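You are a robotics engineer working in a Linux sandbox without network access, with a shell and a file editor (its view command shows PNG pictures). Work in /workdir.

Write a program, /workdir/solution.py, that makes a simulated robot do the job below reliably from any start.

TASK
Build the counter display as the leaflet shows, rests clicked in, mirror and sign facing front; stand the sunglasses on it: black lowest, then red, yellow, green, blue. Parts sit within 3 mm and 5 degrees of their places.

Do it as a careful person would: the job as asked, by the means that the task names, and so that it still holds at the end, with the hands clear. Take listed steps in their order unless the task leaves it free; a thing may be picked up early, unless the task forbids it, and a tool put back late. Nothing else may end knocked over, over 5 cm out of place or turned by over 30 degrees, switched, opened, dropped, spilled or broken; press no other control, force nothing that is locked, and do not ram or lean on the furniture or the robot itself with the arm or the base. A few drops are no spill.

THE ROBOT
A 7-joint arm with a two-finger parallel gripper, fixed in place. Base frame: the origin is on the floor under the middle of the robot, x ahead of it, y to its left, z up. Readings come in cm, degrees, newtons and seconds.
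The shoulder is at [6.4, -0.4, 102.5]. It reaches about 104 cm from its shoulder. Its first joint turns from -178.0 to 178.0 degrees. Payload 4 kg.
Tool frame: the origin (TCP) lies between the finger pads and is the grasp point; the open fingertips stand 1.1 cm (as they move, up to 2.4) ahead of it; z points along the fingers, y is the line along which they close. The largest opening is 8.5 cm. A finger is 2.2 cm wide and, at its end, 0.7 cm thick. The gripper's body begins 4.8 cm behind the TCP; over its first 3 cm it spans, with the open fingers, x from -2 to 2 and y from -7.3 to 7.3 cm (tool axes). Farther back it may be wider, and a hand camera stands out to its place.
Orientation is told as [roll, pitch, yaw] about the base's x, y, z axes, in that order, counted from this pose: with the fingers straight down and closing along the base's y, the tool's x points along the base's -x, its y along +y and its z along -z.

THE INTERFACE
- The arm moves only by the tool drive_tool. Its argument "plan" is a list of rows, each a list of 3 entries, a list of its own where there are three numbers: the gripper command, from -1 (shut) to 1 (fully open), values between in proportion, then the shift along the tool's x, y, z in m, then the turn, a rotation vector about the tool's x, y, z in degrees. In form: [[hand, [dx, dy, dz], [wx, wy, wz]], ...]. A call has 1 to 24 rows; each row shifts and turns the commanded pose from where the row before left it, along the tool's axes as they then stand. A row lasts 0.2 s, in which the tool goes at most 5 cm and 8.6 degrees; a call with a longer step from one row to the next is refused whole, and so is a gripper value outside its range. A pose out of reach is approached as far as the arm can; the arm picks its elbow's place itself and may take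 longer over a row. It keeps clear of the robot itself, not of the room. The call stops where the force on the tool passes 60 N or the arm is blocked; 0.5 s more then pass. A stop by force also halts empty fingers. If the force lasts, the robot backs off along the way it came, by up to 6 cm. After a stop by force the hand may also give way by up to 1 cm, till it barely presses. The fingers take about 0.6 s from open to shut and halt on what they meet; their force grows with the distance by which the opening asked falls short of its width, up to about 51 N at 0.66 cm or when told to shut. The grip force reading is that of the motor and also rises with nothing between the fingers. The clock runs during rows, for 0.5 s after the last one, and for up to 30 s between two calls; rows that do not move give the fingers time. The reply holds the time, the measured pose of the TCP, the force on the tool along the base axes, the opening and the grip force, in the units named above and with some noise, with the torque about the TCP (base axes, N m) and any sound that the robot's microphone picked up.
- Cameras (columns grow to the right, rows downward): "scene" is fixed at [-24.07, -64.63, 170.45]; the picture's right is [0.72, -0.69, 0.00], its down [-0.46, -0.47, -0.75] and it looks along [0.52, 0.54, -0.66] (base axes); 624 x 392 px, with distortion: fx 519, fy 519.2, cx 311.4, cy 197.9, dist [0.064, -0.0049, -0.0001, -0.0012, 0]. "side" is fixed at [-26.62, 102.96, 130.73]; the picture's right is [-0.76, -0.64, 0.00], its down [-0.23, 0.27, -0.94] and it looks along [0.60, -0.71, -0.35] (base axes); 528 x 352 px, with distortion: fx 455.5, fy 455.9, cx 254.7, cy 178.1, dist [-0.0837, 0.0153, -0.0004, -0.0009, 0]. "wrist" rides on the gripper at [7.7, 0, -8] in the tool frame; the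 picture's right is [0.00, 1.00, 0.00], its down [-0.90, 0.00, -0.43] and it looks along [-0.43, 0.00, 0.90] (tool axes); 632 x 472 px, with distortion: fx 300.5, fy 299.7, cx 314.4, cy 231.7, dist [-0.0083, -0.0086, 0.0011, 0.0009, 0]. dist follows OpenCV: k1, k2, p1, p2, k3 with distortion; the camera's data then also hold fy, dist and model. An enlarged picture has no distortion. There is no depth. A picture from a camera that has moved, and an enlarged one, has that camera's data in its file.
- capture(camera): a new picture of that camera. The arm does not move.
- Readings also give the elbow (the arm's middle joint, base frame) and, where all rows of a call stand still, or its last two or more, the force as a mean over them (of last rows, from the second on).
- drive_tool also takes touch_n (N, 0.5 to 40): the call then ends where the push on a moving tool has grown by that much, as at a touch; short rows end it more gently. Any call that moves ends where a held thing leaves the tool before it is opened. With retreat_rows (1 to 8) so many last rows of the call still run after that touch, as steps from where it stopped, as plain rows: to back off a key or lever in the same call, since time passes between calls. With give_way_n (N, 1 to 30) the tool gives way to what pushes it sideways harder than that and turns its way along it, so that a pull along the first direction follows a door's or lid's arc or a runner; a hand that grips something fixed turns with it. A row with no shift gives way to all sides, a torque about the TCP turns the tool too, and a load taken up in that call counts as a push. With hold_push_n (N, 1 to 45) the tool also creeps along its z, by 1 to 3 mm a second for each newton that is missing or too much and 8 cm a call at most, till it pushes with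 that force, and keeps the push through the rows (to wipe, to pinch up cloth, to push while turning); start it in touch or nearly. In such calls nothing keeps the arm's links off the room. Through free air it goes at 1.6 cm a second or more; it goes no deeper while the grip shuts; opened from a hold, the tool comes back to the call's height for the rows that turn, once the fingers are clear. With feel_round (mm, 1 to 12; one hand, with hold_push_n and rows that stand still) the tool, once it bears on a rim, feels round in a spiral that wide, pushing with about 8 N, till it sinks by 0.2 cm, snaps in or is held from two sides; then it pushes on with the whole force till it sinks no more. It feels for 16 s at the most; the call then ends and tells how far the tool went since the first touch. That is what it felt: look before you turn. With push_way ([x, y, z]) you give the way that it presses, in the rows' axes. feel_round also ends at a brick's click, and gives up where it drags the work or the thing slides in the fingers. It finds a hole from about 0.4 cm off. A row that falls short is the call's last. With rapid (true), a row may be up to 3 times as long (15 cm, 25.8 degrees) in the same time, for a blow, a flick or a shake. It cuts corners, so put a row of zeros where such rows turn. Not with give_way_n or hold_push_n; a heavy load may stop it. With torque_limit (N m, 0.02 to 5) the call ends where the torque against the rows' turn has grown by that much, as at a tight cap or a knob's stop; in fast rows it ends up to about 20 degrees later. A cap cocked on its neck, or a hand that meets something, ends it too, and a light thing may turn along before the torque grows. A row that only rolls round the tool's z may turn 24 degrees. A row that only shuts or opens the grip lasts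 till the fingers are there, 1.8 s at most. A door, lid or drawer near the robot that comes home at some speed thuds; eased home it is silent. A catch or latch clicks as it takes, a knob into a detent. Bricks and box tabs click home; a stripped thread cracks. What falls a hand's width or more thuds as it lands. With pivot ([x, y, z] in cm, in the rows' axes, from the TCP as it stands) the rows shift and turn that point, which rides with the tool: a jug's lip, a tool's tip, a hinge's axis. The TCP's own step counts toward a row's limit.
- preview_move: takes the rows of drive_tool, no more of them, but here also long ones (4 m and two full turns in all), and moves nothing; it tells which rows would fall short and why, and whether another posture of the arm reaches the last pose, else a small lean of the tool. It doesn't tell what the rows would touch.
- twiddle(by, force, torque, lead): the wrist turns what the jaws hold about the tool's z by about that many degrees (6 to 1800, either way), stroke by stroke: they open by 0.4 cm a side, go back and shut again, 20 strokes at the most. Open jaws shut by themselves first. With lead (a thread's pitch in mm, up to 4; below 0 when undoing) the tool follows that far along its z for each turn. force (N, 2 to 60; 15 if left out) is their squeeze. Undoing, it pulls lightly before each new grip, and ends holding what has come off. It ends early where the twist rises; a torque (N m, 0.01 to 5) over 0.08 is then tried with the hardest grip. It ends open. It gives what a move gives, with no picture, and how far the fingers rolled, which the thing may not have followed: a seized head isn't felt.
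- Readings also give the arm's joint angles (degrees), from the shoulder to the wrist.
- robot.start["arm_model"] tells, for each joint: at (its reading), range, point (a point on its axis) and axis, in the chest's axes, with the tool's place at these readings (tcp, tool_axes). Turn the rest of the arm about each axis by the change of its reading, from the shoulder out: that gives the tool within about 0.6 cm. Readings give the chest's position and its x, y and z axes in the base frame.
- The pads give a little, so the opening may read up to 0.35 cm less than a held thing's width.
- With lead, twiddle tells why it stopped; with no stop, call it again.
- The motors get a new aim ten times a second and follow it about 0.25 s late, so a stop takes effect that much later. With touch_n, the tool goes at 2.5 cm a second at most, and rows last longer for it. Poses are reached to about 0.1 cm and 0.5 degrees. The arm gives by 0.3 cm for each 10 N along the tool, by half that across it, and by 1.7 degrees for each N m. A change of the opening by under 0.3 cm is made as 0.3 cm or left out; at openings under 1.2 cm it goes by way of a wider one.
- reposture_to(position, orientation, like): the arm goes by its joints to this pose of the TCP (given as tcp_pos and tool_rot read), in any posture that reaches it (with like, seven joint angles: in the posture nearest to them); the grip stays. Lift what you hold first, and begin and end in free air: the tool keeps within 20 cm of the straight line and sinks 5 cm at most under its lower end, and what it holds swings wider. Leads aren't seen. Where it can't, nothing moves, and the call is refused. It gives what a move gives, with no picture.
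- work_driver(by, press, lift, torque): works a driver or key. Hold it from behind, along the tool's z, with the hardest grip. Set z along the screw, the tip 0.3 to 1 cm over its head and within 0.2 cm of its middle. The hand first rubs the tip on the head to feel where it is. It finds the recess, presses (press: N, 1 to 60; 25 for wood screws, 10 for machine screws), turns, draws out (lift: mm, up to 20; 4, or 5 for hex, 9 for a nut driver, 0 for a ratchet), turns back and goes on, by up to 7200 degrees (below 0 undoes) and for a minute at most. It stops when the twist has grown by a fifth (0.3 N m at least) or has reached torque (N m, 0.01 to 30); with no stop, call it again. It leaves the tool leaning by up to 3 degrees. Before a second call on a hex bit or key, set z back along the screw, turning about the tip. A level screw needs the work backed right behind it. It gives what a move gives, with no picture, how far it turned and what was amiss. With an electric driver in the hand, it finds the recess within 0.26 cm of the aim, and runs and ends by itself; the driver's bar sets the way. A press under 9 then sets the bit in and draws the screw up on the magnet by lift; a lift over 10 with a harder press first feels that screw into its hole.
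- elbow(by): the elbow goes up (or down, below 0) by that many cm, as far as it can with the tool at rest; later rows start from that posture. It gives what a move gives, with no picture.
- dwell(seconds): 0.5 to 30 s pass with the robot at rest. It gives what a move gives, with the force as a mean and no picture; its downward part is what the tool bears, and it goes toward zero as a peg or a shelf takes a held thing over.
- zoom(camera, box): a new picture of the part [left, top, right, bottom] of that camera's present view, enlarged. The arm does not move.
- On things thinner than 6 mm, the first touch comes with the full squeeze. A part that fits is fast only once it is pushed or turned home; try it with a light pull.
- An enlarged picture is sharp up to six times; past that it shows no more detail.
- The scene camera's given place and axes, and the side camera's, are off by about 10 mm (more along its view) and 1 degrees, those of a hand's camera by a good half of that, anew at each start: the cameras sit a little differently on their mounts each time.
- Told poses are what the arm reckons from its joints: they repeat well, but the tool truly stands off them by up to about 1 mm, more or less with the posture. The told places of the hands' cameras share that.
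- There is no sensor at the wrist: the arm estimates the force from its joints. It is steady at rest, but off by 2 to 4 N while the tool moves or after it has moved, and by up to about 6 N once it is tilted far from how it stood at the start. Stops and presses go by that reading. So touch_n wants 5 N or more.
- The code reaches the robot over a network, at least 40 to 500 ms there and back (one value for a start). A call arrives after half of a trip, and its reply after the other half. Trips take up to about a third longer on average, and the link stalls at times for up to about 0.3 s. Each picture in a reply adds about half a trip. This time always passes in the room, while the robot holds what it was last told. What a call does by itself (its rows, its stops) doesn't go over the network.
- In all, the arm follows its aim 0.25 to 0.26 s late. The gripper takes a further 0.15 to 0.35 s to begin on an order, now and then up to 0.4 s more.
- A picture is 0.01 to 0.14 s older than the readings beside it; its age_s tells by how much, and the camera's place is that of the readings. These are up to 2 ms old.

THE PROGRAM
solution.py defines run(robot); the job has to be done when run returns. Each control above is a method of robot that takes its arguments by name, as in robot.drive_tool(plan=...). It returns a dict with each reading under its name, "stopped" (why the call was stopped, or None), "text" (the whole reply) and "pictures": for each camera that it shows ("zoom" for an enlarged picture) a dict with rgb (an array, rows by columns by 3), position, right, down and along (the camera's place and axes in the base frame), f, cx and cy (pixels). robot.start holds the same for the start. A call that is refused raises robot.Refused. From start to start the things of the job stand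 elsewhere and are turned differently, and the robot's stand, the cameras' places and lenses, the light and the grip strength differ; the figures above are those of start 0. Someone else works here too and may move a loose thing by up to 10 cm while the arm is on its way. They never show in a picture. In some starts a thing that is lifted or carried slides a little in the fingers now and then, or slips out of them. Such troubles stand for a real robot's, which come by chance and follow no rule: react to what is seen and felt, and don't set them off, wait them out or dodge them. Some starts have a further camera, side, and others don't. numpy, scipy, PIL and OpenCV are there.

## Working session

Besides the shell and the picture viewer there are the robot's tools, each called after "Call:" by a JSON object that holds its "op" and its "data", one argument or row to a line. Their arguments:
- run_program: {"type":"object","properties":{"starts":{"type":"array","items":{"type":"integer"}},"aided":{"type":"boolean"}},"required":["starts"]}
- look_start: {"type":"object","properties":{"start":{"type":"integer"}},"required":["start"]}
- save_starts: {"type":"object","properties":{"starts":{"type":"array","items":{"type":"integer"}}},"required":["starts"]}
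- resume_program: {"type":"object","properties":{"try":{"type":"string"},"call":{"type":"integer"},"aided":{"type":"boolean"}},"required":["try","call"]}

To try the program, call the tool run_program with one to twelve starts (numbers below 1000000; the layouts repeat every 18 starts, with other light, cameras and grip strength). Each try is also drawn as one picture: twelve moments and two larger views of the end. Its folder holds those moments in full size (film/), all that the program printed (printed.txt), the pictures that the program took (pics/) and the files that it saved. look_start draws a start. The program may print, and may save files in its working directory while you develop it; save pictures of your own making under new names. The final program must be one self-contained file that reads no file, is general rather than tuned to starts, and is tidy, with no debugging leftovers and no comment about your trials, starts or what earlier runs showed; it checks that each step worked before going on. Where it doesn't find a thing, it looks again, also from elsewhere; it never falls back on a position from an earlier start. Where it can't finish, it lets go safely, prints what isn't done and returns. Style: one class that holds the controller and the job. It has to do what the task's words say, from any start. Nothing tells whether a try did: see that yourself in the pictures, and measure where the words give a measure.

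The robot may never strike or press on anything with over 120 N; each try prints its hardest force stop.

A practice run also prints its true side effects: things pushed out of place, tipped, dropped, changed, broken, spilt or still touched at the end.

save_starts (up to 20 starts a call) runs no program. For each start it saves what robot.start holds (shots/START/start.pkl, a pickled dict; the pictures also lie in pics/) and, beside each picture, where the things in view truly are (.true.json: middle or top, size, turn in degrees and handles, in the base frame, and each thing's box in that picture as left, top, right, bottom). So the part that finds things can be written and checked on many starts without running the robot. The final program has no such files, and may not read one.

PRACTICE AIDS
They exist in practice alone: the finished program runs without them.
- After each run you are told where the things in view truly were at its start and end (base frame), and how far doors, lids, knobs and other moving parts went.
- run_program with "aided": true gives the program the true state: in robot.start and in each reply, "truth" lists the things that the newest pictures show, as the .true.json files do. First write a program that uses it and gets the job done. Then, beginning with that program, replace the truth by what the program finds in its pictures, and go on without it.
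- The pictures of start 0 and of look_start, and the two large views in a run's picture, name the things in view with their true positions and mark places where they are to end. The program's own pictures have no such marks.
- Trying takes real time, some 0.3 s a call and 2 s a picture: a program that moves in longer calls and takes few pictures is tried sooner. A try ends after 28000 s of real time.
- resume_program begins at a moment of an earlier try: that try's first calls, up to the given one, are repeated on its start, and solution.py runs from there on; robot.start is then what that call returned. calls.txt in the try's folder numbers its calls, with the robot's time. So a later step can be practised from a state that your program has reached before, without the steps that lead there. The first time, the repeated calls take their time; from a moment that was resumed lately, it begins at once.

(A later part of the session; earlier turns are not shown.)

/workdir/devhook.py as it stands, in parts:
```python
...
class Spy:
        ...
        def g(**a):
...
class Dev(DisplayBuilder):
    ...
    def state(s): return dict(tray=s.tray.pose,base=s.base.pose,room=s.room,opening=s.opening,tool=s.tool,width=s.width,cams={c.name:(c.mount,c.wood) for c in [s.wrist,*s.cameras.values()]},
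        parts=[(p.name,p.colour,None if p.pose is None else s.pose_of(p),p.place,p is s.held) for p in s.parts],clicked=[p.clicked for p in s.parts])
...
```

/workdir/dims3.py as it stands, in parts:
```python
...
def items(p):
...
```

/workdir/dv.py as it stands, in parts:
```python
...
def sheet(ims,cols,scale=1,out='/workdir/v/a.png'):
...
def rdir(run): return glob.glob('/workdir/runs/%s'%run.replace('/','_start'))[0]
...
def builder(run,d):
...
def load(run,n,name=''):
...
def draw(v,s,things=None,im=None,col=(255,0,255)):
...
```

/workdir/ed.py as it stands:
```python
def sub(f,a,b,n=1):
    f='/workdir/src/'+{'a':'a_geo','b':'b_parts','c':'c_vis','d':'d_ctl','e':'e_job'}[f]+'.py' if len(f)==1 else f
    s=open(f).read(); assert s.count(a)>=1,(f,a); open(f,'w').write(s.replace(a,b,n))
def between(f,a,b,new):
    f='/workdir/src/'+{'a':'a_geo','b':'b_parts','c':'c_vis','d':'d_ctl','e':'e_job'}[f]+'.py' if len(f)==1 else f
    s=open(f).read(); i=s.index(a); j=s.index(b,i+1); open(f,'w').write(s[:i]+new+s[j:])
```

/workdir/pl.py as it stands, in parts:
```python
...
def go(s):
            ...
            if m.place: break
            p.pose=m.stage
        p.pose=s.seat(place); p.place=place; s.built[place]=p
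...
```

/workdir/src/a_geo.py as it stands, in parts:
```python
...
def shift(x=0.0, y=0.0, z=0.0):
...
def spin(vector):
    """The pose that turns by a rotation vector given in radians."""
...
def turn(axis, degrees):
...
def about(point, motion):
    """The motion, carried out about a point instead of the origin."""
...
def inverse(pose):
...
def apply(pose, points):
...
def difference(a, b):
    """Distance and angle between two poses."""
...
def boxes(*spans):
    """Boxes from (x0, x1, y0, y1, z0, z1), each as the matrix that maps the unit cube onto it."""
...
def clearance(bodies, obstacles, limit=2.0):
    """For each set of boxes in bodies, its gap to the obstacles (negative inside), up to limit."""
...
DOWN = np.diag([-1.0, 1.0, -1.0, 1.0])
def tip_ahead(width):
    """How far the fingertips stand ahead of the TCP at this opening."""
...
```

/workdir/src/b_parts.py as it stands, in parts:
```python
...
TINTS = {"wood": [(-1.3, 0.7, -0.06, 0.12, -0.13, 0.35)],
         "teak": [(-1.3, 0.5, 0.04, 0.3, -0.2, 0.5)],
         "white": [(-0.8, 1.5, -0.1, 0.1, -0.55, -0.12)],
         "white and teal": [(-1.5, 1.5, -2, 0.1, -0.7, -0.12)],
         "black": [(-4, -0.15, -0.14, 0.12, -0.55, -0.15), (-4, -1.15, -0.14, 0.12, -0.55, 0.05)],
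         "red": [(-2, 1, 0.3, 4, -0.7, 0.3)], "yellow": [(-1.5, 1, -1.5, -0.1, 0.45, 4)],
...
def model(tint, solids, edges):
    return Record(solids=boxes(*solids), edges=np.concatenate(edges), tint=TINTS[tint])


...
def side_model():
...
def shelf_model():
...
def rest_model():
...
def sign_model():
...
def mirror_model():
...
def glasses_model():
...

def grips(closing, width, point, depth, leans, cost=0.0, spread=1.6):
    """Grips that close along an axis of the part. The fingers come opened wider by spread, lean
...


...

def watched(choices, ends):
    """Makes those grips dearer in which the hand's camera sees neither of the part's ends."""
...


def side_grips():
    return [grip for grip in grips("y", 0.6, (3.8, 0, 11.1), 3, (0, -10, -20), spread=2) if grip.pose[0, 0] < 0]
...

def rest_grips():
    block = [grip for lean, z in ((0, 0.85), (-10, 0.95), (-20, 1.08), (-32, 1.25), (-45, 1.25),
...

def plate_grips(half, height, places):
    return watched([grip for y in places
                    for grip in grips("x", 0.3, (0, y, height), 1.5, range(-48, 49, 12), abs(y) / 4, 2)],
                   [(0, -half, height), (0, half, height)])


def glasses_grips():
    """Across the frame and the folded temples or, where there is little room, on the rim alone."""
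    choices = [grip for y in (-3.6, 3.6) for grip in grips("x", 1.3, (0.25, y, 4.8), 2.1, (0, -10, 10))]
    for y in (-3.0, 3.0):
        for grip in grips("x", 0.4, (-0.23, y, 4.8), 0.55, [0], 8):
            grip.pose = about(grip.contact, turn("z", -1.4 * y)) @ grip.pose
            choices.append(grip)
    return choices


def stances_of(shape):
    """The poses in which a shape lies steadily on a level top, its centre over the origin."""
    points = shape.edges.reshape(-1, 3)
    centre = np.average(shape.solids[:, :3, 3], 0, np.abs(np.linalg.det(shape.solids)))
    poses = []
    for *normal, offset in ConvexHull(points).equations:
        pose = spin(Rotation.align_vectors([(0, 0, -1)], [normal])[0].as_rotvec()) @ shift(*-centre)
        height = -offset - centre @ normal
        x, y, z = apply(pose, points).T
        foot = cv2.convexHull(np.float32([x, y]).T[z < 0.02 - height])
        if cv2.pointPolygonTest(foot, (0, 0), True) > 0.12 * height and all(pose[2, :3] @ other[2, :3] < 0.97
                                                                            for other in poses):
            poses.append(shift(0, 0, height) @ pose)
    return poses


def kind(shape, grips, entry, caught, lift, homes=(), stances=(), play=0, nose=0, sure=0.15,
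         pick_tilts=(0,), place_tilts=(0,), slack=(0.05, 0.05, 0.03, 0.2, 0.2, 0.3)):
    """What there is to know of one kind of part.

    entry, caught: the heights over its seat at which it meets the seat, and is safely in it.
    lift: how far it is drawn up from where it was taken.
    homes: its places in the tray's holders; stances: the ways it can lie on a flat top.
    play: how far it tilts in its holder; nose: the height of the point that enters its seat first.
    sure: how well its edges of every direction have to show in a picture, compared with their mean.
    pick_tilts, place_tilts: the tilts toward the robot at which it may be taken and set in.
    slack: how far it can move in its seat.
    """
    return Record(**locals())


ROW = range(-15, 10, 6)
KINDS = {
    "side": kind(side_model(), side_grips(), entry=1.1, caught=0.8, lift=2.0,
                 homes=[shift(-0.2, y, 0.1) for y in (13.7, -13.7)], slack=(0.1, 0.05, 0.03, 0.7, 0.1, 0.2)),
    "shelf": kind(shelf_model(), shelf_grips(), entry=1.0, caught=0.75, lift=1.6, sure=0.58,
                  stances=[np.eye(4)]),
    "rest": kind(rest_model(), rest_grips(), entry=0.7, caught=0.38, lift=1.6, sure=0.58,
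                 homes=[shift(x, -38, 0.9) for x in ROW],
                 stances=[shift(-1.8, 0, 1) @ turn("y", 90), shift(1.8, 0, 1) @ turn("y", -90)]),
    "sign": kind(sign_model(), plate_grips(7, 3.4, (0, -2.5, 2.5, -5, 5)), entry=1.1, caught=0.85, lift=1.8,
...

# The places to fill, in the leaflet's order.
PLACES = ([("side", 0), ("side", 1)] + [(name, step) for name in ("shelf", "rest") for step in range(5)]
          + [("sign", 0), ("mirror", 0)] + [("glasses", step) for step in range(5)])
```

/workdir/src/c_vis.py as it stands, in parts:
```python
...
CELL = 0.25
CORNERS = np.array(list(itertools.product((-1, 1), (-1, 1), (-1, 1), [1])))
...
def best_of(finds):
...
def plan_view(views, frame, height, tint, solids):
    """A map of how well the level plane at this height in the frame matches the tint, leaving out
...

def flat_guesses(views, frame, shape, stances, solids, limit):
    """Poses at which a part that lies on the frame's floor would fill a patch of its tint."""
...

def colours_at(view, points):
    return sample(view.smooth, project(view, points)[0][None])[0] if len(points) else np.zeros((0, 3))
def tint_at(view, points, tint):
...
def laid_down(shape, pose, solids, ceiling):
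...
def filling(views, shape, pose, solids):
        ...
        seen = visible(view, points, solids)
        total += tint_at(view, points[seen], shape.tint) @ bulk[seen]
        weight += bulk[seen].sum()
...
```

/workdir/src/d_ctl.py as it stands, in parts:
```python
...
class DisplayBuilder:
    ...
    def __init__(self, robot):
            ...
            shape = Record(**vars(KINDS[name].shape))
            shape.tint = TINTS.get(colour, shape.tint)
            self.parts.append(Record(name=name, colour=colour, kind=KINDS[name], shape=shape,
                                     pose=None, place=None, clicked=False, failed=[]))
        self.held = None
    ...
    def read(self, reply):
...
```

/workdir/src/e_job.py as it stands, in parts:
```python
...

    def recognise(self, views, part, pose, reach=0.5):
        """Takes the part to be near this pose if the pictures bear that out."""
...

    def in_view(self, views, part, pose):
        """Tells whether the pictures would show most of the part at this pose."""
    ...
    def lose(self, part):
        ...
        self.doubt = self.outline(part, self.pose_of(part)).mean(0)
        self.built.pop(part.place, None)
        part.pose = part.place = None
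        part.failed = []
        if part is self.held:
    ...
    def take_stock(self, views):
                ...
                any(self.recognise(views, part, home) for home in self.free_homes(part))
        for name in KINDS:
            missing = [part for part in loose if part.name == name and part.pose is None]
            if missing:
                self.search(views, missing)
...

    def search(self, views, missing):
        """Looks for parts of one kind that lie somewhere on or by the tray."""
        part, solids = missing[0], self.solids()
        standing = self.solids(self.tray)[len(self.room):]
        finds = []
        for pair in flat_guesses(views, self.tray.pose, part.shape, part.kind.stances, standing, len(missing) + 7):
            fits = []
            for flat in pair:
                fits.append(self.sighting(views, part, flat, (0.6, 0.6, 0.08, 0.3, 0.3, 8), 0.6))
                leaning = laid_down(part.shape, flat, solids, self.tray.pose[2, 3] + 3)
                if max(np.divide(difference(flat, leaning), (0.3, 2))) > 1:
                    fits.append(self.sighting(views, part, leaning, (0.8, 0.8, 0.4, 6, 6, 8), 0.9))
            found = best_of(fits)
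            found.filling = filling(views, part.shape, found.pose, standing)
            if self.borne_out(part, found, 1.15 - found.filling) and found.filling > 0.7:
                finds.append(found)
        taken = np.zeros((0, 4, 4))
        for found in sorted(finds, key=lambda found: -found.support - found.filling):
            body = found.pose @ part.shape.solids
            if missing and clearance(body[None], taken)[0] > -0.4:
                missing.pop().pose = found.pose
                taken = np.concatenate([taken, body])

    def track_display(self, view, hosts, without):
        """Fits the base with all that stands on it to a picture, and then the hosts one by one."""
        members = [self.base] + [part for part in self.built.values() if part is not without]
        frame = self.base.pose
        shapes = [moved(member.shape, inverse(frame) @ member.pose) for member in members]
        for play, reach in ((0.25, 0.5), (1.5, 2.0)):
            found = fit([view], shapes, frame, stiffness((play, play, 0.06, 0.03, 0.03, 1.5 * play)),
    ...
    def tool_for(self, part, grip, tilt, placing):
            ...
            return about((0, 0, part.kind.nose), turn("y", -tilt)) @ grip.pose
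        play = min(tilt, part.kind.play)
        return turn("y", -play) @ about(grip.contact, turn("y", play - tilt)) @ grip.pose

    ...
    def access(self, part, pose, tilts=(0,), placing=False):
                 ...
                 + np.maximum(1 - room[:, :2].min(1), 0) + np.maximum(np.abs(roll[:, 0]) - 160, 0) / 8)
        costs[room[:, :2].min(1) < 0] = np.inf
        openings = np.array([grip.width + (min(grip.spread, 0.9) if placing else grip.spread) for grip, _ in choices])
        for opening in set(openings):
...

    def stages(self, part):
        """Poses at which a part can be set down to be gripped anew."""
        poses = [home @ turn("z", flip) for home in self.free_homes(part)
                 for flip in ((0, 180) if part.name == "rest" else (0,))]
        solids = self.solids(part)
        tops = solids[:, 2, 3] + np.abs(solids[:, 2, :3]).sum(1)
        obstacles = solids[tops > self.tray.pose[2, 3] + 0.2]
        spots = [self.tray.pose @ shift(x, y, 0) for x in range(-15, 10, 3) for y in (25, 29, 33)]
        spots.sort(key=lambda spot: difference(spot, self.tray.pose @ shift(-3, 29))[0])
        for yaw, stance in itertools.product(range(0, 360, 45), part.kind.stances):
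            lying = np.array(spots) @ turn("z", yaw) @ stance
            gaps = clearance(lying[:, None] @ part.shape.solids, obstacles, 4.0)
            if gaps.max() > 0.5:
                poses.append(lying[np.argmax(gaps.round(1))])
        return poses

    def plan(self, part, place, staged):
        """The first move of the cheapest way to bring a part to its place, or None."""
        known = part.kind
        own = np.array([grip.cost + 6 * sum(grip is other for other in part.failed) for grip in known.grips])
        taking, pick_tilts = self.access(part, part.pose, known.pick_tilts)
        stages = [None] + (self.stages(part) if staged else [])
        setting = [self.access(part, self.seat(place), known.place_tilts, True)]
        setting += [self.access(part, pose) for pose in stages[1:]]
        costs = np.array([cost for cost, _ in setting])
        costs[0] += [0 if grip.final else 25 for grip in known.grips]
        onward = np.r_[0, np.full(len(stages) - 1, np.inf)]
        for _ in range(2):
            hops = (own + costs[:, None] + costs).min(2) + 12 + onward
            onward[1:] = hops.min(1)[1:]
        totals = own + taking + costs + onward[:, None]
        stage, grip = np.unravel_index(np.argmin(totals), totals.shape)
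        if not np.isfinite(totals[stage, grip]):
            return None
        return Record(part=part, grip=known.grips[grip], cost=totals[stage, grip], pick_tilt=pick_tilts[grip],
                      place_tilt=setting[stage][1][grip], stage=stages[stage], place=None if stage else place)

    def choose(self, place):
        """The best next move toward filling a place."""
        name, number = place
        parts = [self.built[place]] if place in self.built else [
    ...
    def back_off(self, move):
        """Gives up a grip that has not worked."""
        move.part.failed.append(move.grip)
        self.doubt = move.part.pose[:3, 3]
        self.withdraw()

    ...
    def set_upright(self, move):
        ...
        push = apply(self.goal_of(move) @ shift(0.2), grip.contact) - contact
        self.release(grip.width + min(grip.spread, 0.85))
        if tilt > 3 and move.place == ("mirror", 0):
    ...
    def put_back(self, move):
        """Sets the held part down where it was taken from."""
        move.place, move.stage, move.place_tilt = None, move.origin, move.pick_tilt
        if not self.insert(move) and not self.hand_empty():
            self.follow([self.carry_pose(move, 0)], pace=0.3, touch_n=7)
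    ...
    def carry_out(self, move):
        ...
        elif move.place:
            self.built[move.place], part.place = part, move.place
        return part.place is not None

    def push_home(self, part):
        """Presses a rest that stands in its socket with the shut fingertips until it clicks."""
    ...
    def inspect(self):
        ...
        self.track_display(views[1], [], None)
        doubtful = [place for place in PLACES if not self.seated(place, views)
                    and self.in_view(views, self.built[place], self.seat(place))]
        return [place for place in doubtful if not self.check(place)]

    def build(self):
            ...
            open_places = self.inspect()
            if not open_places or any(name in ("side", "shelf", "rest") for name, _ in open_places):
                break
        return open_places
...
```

```bash
cd /workdir && cp -r src src_029 && python3 - <<'E'
from ed import *
between('b','def grips(closing','def watched(','''def stances_of(shape):
    """The poses in which a shape lies steadily on a level top, its centre over the origin."""
    points = shape.edges.reshape(-1, 3)
    centre = np.average(shape.solids[:, :3, 3], 0, np.abs(np.linalg.det(shape.solids)))
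    poses = []
    for *normal, offset in ConvexHull(points).equations:
        pose = spin(Rotation.align_vectors([(0, 0, -1)], [normal])[0].as_rotvec()) @ shift(*-centre)
        height = -offset - centre @ normal
        x, y, z = apply(pose, points).T
        foot = cv2.convexHull(np.float32([x, y]).T[z < 0.02 - height])
        steady = cv2.pointPolygonTest(foot, (0, 0), True) > 0.12 * height
        if steady and all(pose[2, :3] @ other[2, :3] < 0.97 for other in poses):
            poses.append(shift(0, 0, height) @ pose)
    return poses


def grips(closing, width, point, depth, leans, cost=0.0, spread=1.6, stance=np.eye(4)):
    """Grips that close along an axis of the part, as it lies in a stance. The fingers come opened
    wider by spread, lean about that axis, end at some depth past the point, and open by play to
    let go. The tool comes in at the pose entry and holds the part at pose."""
    choices = []
    for lean, heading in itertools.product(leans, (0, 180) if closing == "y" else (90, 270)):
        frame = inverse(stance) @ shift(*point) @ turn(closing, lean) @ turn("z", heading) @ DOWN
        pose = frame @ shift(0, 0, depth - tip_ahead(width))
        choices.append(Record(width=width, spread=spread, play=min(spread, 0.85), cost=cost + abs(lean) / 12,
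                              final=True, contact=apply(frame, (0, 0, depth / 2)), pose=pose, entry=pose))
    return choices


def changed(choices, **values):
    return [Record(**{**vars(grip), **values}) for grip in choices]


def interim(choices):
    """Marks grips as fit for shifting a part on the tray, and hardly for setting it in."""
    return changed(choices, final=False)


def corner(lean):
    """How far the lower corner of a leaning fingertip stands below its middle."""
    return 1.1 * abs(np.sin(np.radians(lean)))


def across(shape, stance, places, leans):
    """Grips from above across a long part that lies in a stance."""
    x, _, z = apply(stance, shape.edges.reshape(-1, 3)).T
    tips = max(z.max() - 1.6, 0.15)
    low, high = x[z > tips].min(), x[z > tips].max()
    return [grip for y, lean in itertools.product(places, leans) for spread, cost in ((1.6, 0), (0.7, 3))
            for grip in grips("x", high - low, ((low + high) / 2, y, tips + corner(lean)), 0, [lean],
                              cost + y ** 2 / 12, spread, stance)]


def scooping(choices):
    """The same grips for a part that lies over the end of a ledge. The hand can't lie as flat as the
    part, so it comes in steeper and wide open, and the closing fingers tilt the part up."""
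    return [changed([grip], entry=grip.pose @ about((0, 0, 3.7), turn("x", angle)), spread=3.4, cost=9)[0]
            for grip in choices for angle in (-23, 23)]


''')
between('b','def side_grips():','def rest_grips():','''def side_grips(_):
    return [grip for grip in grips("y", 0.6, (3.8, 0, 11.1), 3, (0, -10, -20), spread=2) if grip.pose[0, 0] < 0]


def shelf_grips(shape):
    board = across(shape, np.eye(4), (0, -2.5, 2.5, -5, 5, -8.2, 8.2), range(-40, 41, 10))
    others = [grip for y in (0, -2.5, 2.5, -5, 5) for lean in (0, -10, 10)
              for grip in grips("x", 0.26, (-1.37, y, 0.98 + corner(lean)), 0, [lean], 7 + abs(y) / 2)]
    for stance in stances_of(shape):
        if stance[2, 2] < 0.5:
            others += across(shape, stance, (0, -5, 5), (0, -20, 20))
    others += scooping([grip for y in (-8.2, 8.2)
                        for grip in grips("x", 0.9, (-0.45, y, 1.5), 1.5, (0, -25, 25), stance=turn("y", -90))])
    return watched(board + interim(others), [(0, -8.2, 0.9), (0, 8.2, 0.9)])


''')
sub('b','def rest_grips():','def rest_grips(_):')
between('b','def plate_grips(','def stances_of(shape):\n    """The poses in which a shape lies steadily on a level top, its centre over the origin."""\n    points = shape.edges.reshape(-1, 3)\n    centre = np.average(shape.solids[:, :3, 3], 0, np.abs(np.linalg.det(shape.solids)))\n    poses = []\n    for *normal, offset in ConvexHull(points).equations:\n        pose = spin(Rotation.align_vectors([(0, 0, -1)], [normal])[0].as_rotvec()) @ shift(*-centre)\n        height = -offset - centre @ normal\n        x, y, z = apply(pose, points).T\n        foot = cv2.convexHull(np.float32([x, y]).T[z < 0.02 - height])\n        if cv2','''def plate_grips(half, height, places):
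    return watched([grip for y in places
                    for grip in grips("x", 0.3, (0, y, height), 1.5, range(-48, 49, 12), abs(y) / 4, 2)],
                   [(0, -half, height), (0, half, height)])


def sign_grips(shape):
    lying = [grip for stance in stances_of(shape) for grip in across(shape, stance, (0, -4, 4), [0])]
    ends = [grip for y in (-5.5, 5.5) for grip in grips("x", 0.3, (0, y, 3.4), 1.5, (0, -25, 25))]
    return plate_grips(7, 3.4, (0, -2.5, 2.5, -5, 5)) + interim(lying + scooping(ends))


def mirror_grips(_):
    return plate_grips(9.5, 11, (0, -3, 3, -5.5, 5.5, -7.8, 7.8))


def glasses_grips(shape):
    """Across the frame and the folded temples or, where there is little room, on the rim alone."""
    choices = changed([grip for y in (-3.6, 3.6) for grip in grips("x", 1.3, (0.25, y, 4.8), 2.1, (0, -10, 10))],
                      play=1.6)
    choices += [grip for y in (-3.0, 3.0)
                for grip in grips("x", 0.4, (-0.23, y, 4.8), 0.55, [0], 8, stance=about((-0.23, y, 0), turn("z", 1.4 * y)))]
    lying = [grip for stance in stances_of(shape) for grip in across(shape, stance, (-3.6, 3.6), (0, -15, 15, -30, 30))]
    ends = [grip for y in (-4.2, 4.2) for grip in grips("x", 1.3, (0.28, y, 4.8), 2.1, (0, -15, 15))]
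    return choices + interim(lying + scooping(ends))


''')
between('b','def stances_of(shape):\n    """The poses in which a shape lies steadily on a level top, its centre over the origin."""\n    points = shape.edges.reshape(-1, 3)\n    centre = np.average(shape.solids[:, :3, 3], 0, np.abs(np.linalg.det(shape.solids)))\n    poses = []\n    for *normal, offset in ConvexHull(points).equations:\n        pose = spin(Rotation.align_vectors([(0, 0, -1)], [normal])[0].as_rotvec()) @ shift(*-centre)\n        height = -offset - centre @ normal\n        x, y, z = apply(pose, points).T\n        foot = cv2.convexHull(np.float32([x, y]).T[z < 0.02 - height])\n        if cv2','# The places to fill','''def kind(shape, grips_of, entry, caught, lift, homes=(), play=0, nose=0, sure=0.15,
         pick_tilts=(0,), place_tilts=(0,), slack=(0.05, 0.05, 0.03, 0.2, 0.2, 0.3)):
    """What there is to know of one kind of part.

    entry, caught: the heights over its seat at which it meets the seat, and is safely in it.
    lift: how far it is drawn up from where it was taken.
    homes: its places in the tray's holders.
    play: how far it tilts in its holder; nose: the height of the point that enters its seat first.
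    sure: how well its edges of every direction have to show in a picture, compared with their mean.
    pick_tilts, place_tilts: the tilts toward the robot at which it may be taken and set in.
    slack: how far it can move in its seat.
    """
    return Record(**locals(), grips=grips_of(shape), stances=stances_of(shape))


ROW = range(-15, 10, 6)
KINDS = {
    "side": kind(side_model(), side_grips, entry=1.1, caught=0.8, lift=2.0,
                 homes=[shift(-0.2, y, 0.1) for y in (13.7, -13.7)], slack=(0.1, 0.05, 0.03, 0.7, 0.1, 0.2)),
    "shelf": kind(shelf_model(), shelf_grips, entry=1.0, caught=0.75, lift=1.6, sure=0.58),
    "rest": kind(rest_model(), rest_grips, entry=0.7, caught=0.38, lift=1.6, sure=0.58,
                 homes=[shift(x, -38, 0.9) for x in ROW]),
    "sign": kind(sign_model(), sign_grips, entry=1.1, caught=0.85, lift=1.8, homes=[shift(14.5, 28, 0.1)],
                 play=3, pick_tilts=(0, 3, 6, 9, 12), slack=(0.05, 0.15, 0.03, 0.2, 2, 0.3)),
    "mirror": kind(mirror_model(), mirror_grips, entry=3.8, caught=0.9, lift=2.8, homes=[shift(14.5, -28.5, 0.1)],
                   play=2, nose=1.4, pick_tilts=(0, 2, 4), place_tilts=(0, 2, 4, 6, 8, 10, 13, 15, 17, 19),
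                   slack=(0.05, 0.1, 0.03, 0.2, 1, 0.3)),
    "glasses": kind(glasses_model(), glasses_grips, entry=1.9, caught=0.4, lift=2.6, play=6,
                    homes=[shift(x - 0.3, -25.2, 0) @ turn("y", 4) for x in ROW], pick_tilts=(2, 6),
                    place_tilts=(3, 5, 7), slack=(0.15, 0.3, 0.05, 0.5, 3, 1.5))}

# The ends of the mirror's and the left side's holders, over which a lying part can be laid.
LEDGES = [shift(14.5, -37.4, 2.2), shift(-11.6, 13.7, 1.15) @ turn("z", 90)]

''')
E
python3 - <<'E'
exec(open('/workdir/dv.py').read())
for k,v in KINDS.items(): print(k,len(v.grips),len(v.stances),sorted({round(g.width,2) for g in v.grips}))
print([ (g.contact,g.pose[:3,1]) for g in KINDS['glasses'].grips if g.width==.4])
E
python3 - <<'E'
exec(''.join(open('/workdir/src_029/'+f).read() for f in ('a_geo.py','b_parts.py')))
np.set_printoptions(precision=2,suppress=True)
print([ (g.contact,g.pose[:3,1]) for g in KINDS['glasses'].grips if g.width==.4])
E
```

```text
side 3 2 [0.6]
shelf 414 4 [0.26, np.float64(0.9), np.float64(1.5), np.float64(3.0), np.float64(3.12)]
rest 178 5 [0.3, 1.2, 2.8]
sign 138 2 [0.3, np.float64(3.4)]
mirror 126 2 [0.3]
glasses 120 2 [0.4, 1.3, np.float64(4.8), np.float64(4.82)]
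[(array([-0.23, -3.  ,  4.52]), array([-1.  , -0.07,  0.  ])), (array([-0.23, -3.  ,  4.52]), array([1.  , 0.07, 0.  ])), (array([-0.23,  3.  ,  4.52]), array([-1.  ,  0.07,  0.  ])), (array([-0.23,  3.  ,  4.52]), array([ 1.  , -0.07,  0.  ]))]
[(array([-0.23, -3.  ,  4.52]), array([-1.  , -0.07,  0.  ])), (array([-0.23, -3.  ,  4.52]), array([1.  , 0.07, 0.  ])), (array([-0.23,  3.  ,  4.52]), array([-1.  ,  0.07,  0.  ])), (array([-0.23,  3.  ,  4.52]), array([ 1.  , -0.07,  0.  ]))]
```

```bash
cd /workdir && python3 - <<'E'
from ed import *
# shapes: tint of the body as opposed to the edges
sub('b','''    return Record(solids=boxes(*solids), edges=np.concatenate(edges), tint=TINTS[tint])''',
'''    """A shape. Its edges have its tint; its body may show other tints too."""
    return Record(solids=boxes(*solids), edges=np.concatenate(edges), tint=TINTS[tint], body=TINTS[tint])''')
sub('d','''            shape.tint = TINTS.get(colour, shape.tint)
''','''            if colour:
                shape.tint, shape.body = TINTS[colour], TINTS[colour] + shape.body
''')
sub('d','pose=None, place=None, clicked=False, failed=[]))','pose=None, last=None, place=None, clicked=False, failed=[]))')
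sub('c','total += tint_at(view, points[seen], shape.tint) @ bulk[seen]','total += tint_at(view, points[seen], shape.body) @ bulk[seen]')
between('c','def flat_guesses(','def colours_at(','''def flat_guesses(views, frame, shape, stance, solids, limit):
    """Poses at which a part that lies on the frame's floor in this stance would fill a patch of its
    tint, each with its score."""
    corners = (stance @ shape.solids)[:, :3] @ CORNERS.T
    match, seen, cells = plan_view(views, frame, 0.55 * corners[:, 2].max(), shape.body, solids)
    match = np.where(seen, match, 0.25).astype(np.float32)
    radius = np.linalg.norm(corners[:, :2], axis=1).max()
    half = int(radius / CELL) + 4
    best, angles = np.zeros_like(match), np.zeros_like(match)
    for angle in np.linspace(0, 360, 4 * int(2.5 * radius + 2), endpoint=False):
        inside = np.zeros((2 * half + 1,) * 2, np.uint8)
        for box in turn("z", angle)[:2, :3] @ corners:
            outline = (16 * (box.T[:, ::-1] / CELL + half)).astype(np.int32)
            cv2.fillConvexPoly(inside, cv2.convexHull(outline), 1, shift=4)
        ring = cv2.dilate(inside, np.ones((5, 5), np.uint8)) - inside
        score = cv2.filter2D(match, -1, inside / inside.sum() - 0.6 * ring / ring.sum())
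        angles[score > best] = angle
        best = np.maximum(best, score)
    top = (best == cv2.dilate(best, np.ones((9, 9), np.uint8))) & (best > 0.3)
    peaks = sorted(zip(*np.nonzero(top)), key=lambda cell: -best[cell])[:limit]
    return [(best[cell], frame @ shift(*cells[cell][:2], 0) @ turn("z", angles[cell] + flip) @ stance)
            for cell in peaks for flip in (0, 180)]


''')
between('e','    def recognise(','    def in_view(','''    def loosened(self, views, part, found):
        """Lets a fit tilt and rise freely, where that is clearly better."""
        loose = self.sighting(views, part, found.pose, (0.8, 0.8, 0.5, 8, 8, 8), 0.8)
        return loose if loose.support > found.support + 0.04 else found

    def recognise(self, views, part, pose, reach=0.5):
        """Takes the part to be near this pose if the pictures bear that out."""
        tilt = 1.5 if part.name in ("glasses", "mirror", "sign") else 0.5
        guesses = [pose, pose @ turn("z", 180)] if part.name == "shelf" else [pose]
        found = best_of(self.sighting(views, part, guess, (0.4, 0.4, 0.08, 0.5, tilt, 3), reach)
                        for guess in guesses)
        if len(views) > 2 and found.support < 0.6:
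            found = self.loosened(views, part, found)
        if self.borne_out(part, found):
            part.pose = found.pose
        return self.borne_out(part, found)

''')
sub('e','''        self.built.pop(part.place, None)
        part.pose = part.place = None
''','''        self.built.pop(part.place, None)
        part.last, part.pose, part.place = self.pose_of(part), None, None
''')
sub('e','''        for name in KINDS:
            missing = [part for part in loose if part.name == name and part.pose is None]
''','''        for sort in dict.fromkeys((part.name, part.colour) for part in loose):
            missing = [part for part in loose if (part.name, part.colour) == sort and part.pose is None]
''')
between('e','    def search(','    def track_display(','''    def search(self, views, missing):
        """Looks for parts of one sort that lie somewhere on or by the tray."""
        part, solids = missing[0], self.solids()
        standing = self.solids(self.tray)[len(self.room):]
        guesses = [guess for stance in part.kind.stances
                   for guess in flat_guesses(views, self.tray.pose, part.shape, stance, standing, len(missing) + 2)]
        finds, plain = [], np.zeros((0, 4, 4))
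        for _, flat in sorted(guesses, key=lambda guess: -guess[0]):
            if clearance((flat @ part.shape.solids)[None], plain)[0] < -0.4:
                continue
            found = self.sighting(views, part, flat, (0.6, 0.6, 0.08, 0.3, 0.3, 8), 0.6)
            leaning = laid_down(part.shape, flat, solids, self.tray.pose[2, 3] + 3)
            if max(np.divide(difference(flat, leaning), (0.3, 2))) > 1:
                found = best_of([found, self.sighting(views, part, leaning, (0.8, 0.8, 0.4, 6, 6, 8), 0.9)])
            if found.support < 0.6:
                found = self.loosened(views, part, found)
            found.filling = filling(views, part.shape, found.pose, standing)
            if self.borne_out(part, found, 1.15 - found.filling) and found.filling > 0.7:
                finds.append(found)
                if found.weakest > 0.6:
                    plain = np.concatenate([plain, found.pose @ part.shape.solids])
        taken = np.zeros((0, 4, 4))
        for found in sorted(finds, key=lambda found: -found.support - found.weakest - found.filling):
            body = found.pose @ part.shape.solids
            if missing and clearance(body[None], taken)[0] > -0.4:
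                missing.pop().pose = found.pose
                taken = np.concatenate([taken, body])

''')
sub('e','''        play = min(tilt, part.kind.play)
        return turn("y", -play) @ about(grip.contact, turn("y", play - tilt)) @ grip.pose''','''        play = min(tilt, part.kind.play)
        return turn("y", -play) @ about(grip.contact, turn("y", play - tilt)) @ grip.entry''')
sub('e','''        costs[room[:, :2].min(1) < 0] = np.inf
        openings = np.array([grip.width + (min(grip.spread, 0.9) if placing else grip.spread) for grip, _ in choices])''',
'''        costs[(room[:, :2].min(1) < 0) | (tools[:, 2, 2] > -0.2)] = np.inf
        openings = np.array([grip.width + (grip.play if placing else grip.spread) for grip, _ in choices])''')
between('e','    def stages(','    def choose(','''    def stages(self, part):
        """Ways to set a part down to grip it anew: the pose in which it is let go, and the one in
        which it ends. It can go into a holder, onto a free spot or over the end of a ledge; a shelf
        can also be let go on a slant, to drop upright."""
        known, solids = part.kind, self.solids(part)
        obstacles = solids[solids[:, 2, 3] + np.abs(solids[:, 2, :3]).sum(1) > self.tray.pose[2, 3] + 0.2]
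        poses = [home @ turn("z", flip) for home in self.free_homes(part)
                 for flip in ((0, 180) if part.name == "rest" else (0,))]
        for ledge, flip, stance in itertools.product(LEDGES, (0, 180), known.stances):
            pose = self.tray.pose @ ledge @ turn("z", flip) @ stance
            if part.name != "rest" and clearance((shift(0, 0, 0.3) @ pose @ part.shape.solids)[None], obstacles)[0] > 0:
                poses.append(pose)
        spots = [self.tray.pose @ shift(x, y, 0) for x in range(-15, 10, 3) for y in (25, 29, 33)]
        spots.sort(key=lambda spot: difference(spot, self.tray.pose @ shift(-3, 29))[0])
        slants = []
        for yaw, stance in itertools.product(range(0, 360, 45), known.stances):
            lying = np.array(spots) @ turn("z", yaw) @ stance
            gaps = clearance(lying[:, None] @ part.shape.solids, obstacles, 4.0)
            if gaps.max() > 0.5:
                poses.append(lying[np.argmax(gaps.round(1))])
                if part.name == "shelf" and stance[2, 2] > 0.9:
                    slants += [(poses[-1] @ about((1.5 * side, 0, 0), turn("y", 50 * side)), poses[-1]) for side in (-1, 1)]
        return [(pose, pose) for pose in poses] + slants

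    def plan(self, part, place, staged):
        """The first move of the cheapest way to bring a part to its place, or None."""
        known = part.kind
        own = np.array([grip.cost + 6 * sum(grip is other for other in part.failed) for grip in known.grips])
        taking, pick_tilts = self.access(part, part.pose, known.pick_tilts)
        placing, place_tilts = self.access(part, self.seat(place), known.place_tilts, True)
        stages = self.stages(part) if staged else []
        setting = np.array([placing + [0 if grip.final else 25 for grip in known.grips]]
                           + [self.access(part, pose, placing=True)[0] for pose, _ in stages])
        onward = np.r_[0, np.full(len(stages), np.inf)]
        if stages:
            retaking = np.array([self.access(part, pose)[0] for _, pose in stages])
            for _ in range(3):
                onward[1:] = ((own + retaking[:, None] + setting).min(2) + 12 + onward).min(1)
        totals = own + taking + setting + onward[:, None]
        index, grip = np.unravel_index(np.argmin(totals), totals.shape)
        if not np.isfinite(totals[index, grip]):
            return None
        move = Record(part=part, grip=known.grips[grip], cost=totals[index, grip], pick_tilt=pick_tilts[grip],
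                      place=place, place_tilt=place_tilts[grip])
        if index:
            move.place, move.place_tilt, (move.stage, move.outcome) = None, 0, stages[index - 1]
        return move

''')
sub('e','self.release(grip.width + min(grip.spread, 0.85))','self.release(grip.width + grip.play)')
sub('e','''        move.place, move.stage, move.place_tilt = None, move.origin, move.pick_tilt
''','''        move.place, move.place_tilt = None, move.pick_tilt
        move.stage = move.outcome = move.origin
''')
sub('e','''        move.part.failed.append(move.grip)
        self.doubt = move.origin[:3, 3]
''','''        move.part.failed.append(move.grip)
''')
sub('e','''            self.built[move.place], part.place = part, move.place
        return part.place is not None''','''            self.built[move.place], part.place = part, move.place
        else:
            part.pose, self.doubt = move.outcome, move.outcome[:3, 3]
        return part.place is not None''')
sub('e','''        doubtful = [place for place in PLACES if not self.seated(place, views)
                    and self.in_view(views, self.built[place], self.seat(place))]
        return [place for place in doubtful if not self.check(place)]''','''        loose = [place for place in PLACES if place[0] in ("sign", "mirror", "glasses")]
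        return [place for place in loose if not self.seated(place, views) and not self.check(place)]''')
sub('e','''            if not open_places or any(name in ("side", "shelf", "rest") for name, _ in open_places):
                break''','''            if not open_places:
                break''')
sub('pl.py','p.pose=m.stage','p.pose=m.outcome')
E
cat > t12.py <<'E'
exec(open('/workdir/pl.py').read())
def survey_test(run,ns,names):
    V=[load(run,n) for n in ns]; s=builder(run,load(run,ns[-1]+1).d) if glob.glob(rdir(run)+'/v%03d.pkl'%(ns[-1]+1)) else state(run,0)
    for v in V: v.camera=s.wrist; v.pose=v.told@s.wrist.mount
    for p in s.parts:
        if p.place is None and names(p): p.pose=None
    t=time.time(); miss=[p for p in s.parts if p.pose is None]; r=s.take_stock(V)
    print(run,r,'%.0fs'%(time.time()-t))
    for p in miss:
        if p.pose is None: print('  none',p.name); continue
        f=s.sighting(V,p,p.pose,(.1,.1,.1,1,1,1),.2); q=inverse(s.tray.pose)@p.pose
        print('  ',p.name,q[:3,3],'up',q[2,:3],'%.2f/%.2f'%(f.support,f.weakest))
    return s,V,miss
if 't12' in sys.argv[0]:
    ims=[]
    s,V,m=survey_test('029/2',range(2,8),lambda p:p.name=='shelf' or p.name=='rest' and p.pose[2,2]<.5); ims+=[draw(V[i],s,m) for i in (0,2)]
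    s,V,m=survey_test('029/3',(84,85,86),lambda p:False); ims+=[draw(v,s,[p for p in m if p.pose is not None]) for v in V[:2]]
    for n in (4,5,9,11,14,15,17): survey_test('028/%d'%n,range(2,8),lambda p:p.name=='rest' and p.pose[2,2]<.5)
    sheet(ims,2,1)
E
python3 t12.py
```

```text
029/2 True 7s
   shelf [-3.52 28.13  0.07] up [-0.  0.  1.] 0.73/0.59
   shelf [ 8.67 28.09  1.22] up [-0.22  0.   -0.98] 0.67/0.61
   shelf [-9.55 28.12  0.  ] up [ 0. -0.  1.] 0.66/0.60
   shelf [-15.54  28.14   0.92] up [ 0.02 -0.01 -1.  ] 0.69/0.62
   shelf [ 2.47 28.13  0.03] up [-0.  0.  1.] 0.80/0.75
   rest [  7.91 -35.45   1.89] up [ 0.8   0.   -0.59] 0.77/0.71
029/3 True 5s
   glasses [  9.25 -25.34   1.27] up [ 0.99  0.01 -0.12] 0.59/0.51
028/4 True 5s
   rest [ -5.11 -34.6    0.99] up [ 1. -0.  0.] 0.84/0.83
028/5 True 5s
   rest [ 12.26 -37.62   1.02] up [ 1.    0.02 -0.  ] 0.85/0.83
028/9 True 5s
   rest [  5.22 -34.5    0.98] up [ 1. -0.  0.] 0.81/0.79
028/11 True 5s
   rest [-11.21 -39.44   0.97] up [ 1. -0. -0.] 0.82/0.82
028/14 True 5s
   rest [-13.81 -34.26   1.  ] up [ 1. -0.  0.] 0.83/0.80
028/15 True 5s
   rest [  5.8  -36.17   0.99] up [ 1. -0.  0.] 0.80/0.76
   rest [ -8.85 -34.58   0.99] up [ 1.  0. -0.] 0.83/0.80
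028/17 True 5s
   rest [  6.06 -38.28   0.98] up [ 1. -0.  0.] 0.76/0.74
```

```bash
cd /workdir && ls && wc -l src/*
```

```text
build.sh
devhook.py
dims1.py
dims2.py
dims3.py
dv.py
e1.py
e2.py
ed.py
fitlib.py
g0.py
lg.sh
lib0.py
lib1.py
mont.py
par1.json
par2.json
par3.json
pics
pl.py
resume.py
runs
sh.py
shots
sil.py
solution.py
src
src_017
src_029
st.py
start0
t.py
t1.py
t10.py
t11.py
t12.py
t2.py
t3.py
t4.py
t5.py
t6.py
t7.py
t8.py
t9.py
tab.py
tn.py
topng.py
v
xm.py
  177 src/a_geo.py
  299 src/b_parts.py
  332 src/c_vis.py
  276 src/d_ctl.py
  741 src/e_job.py
 1825 total
```

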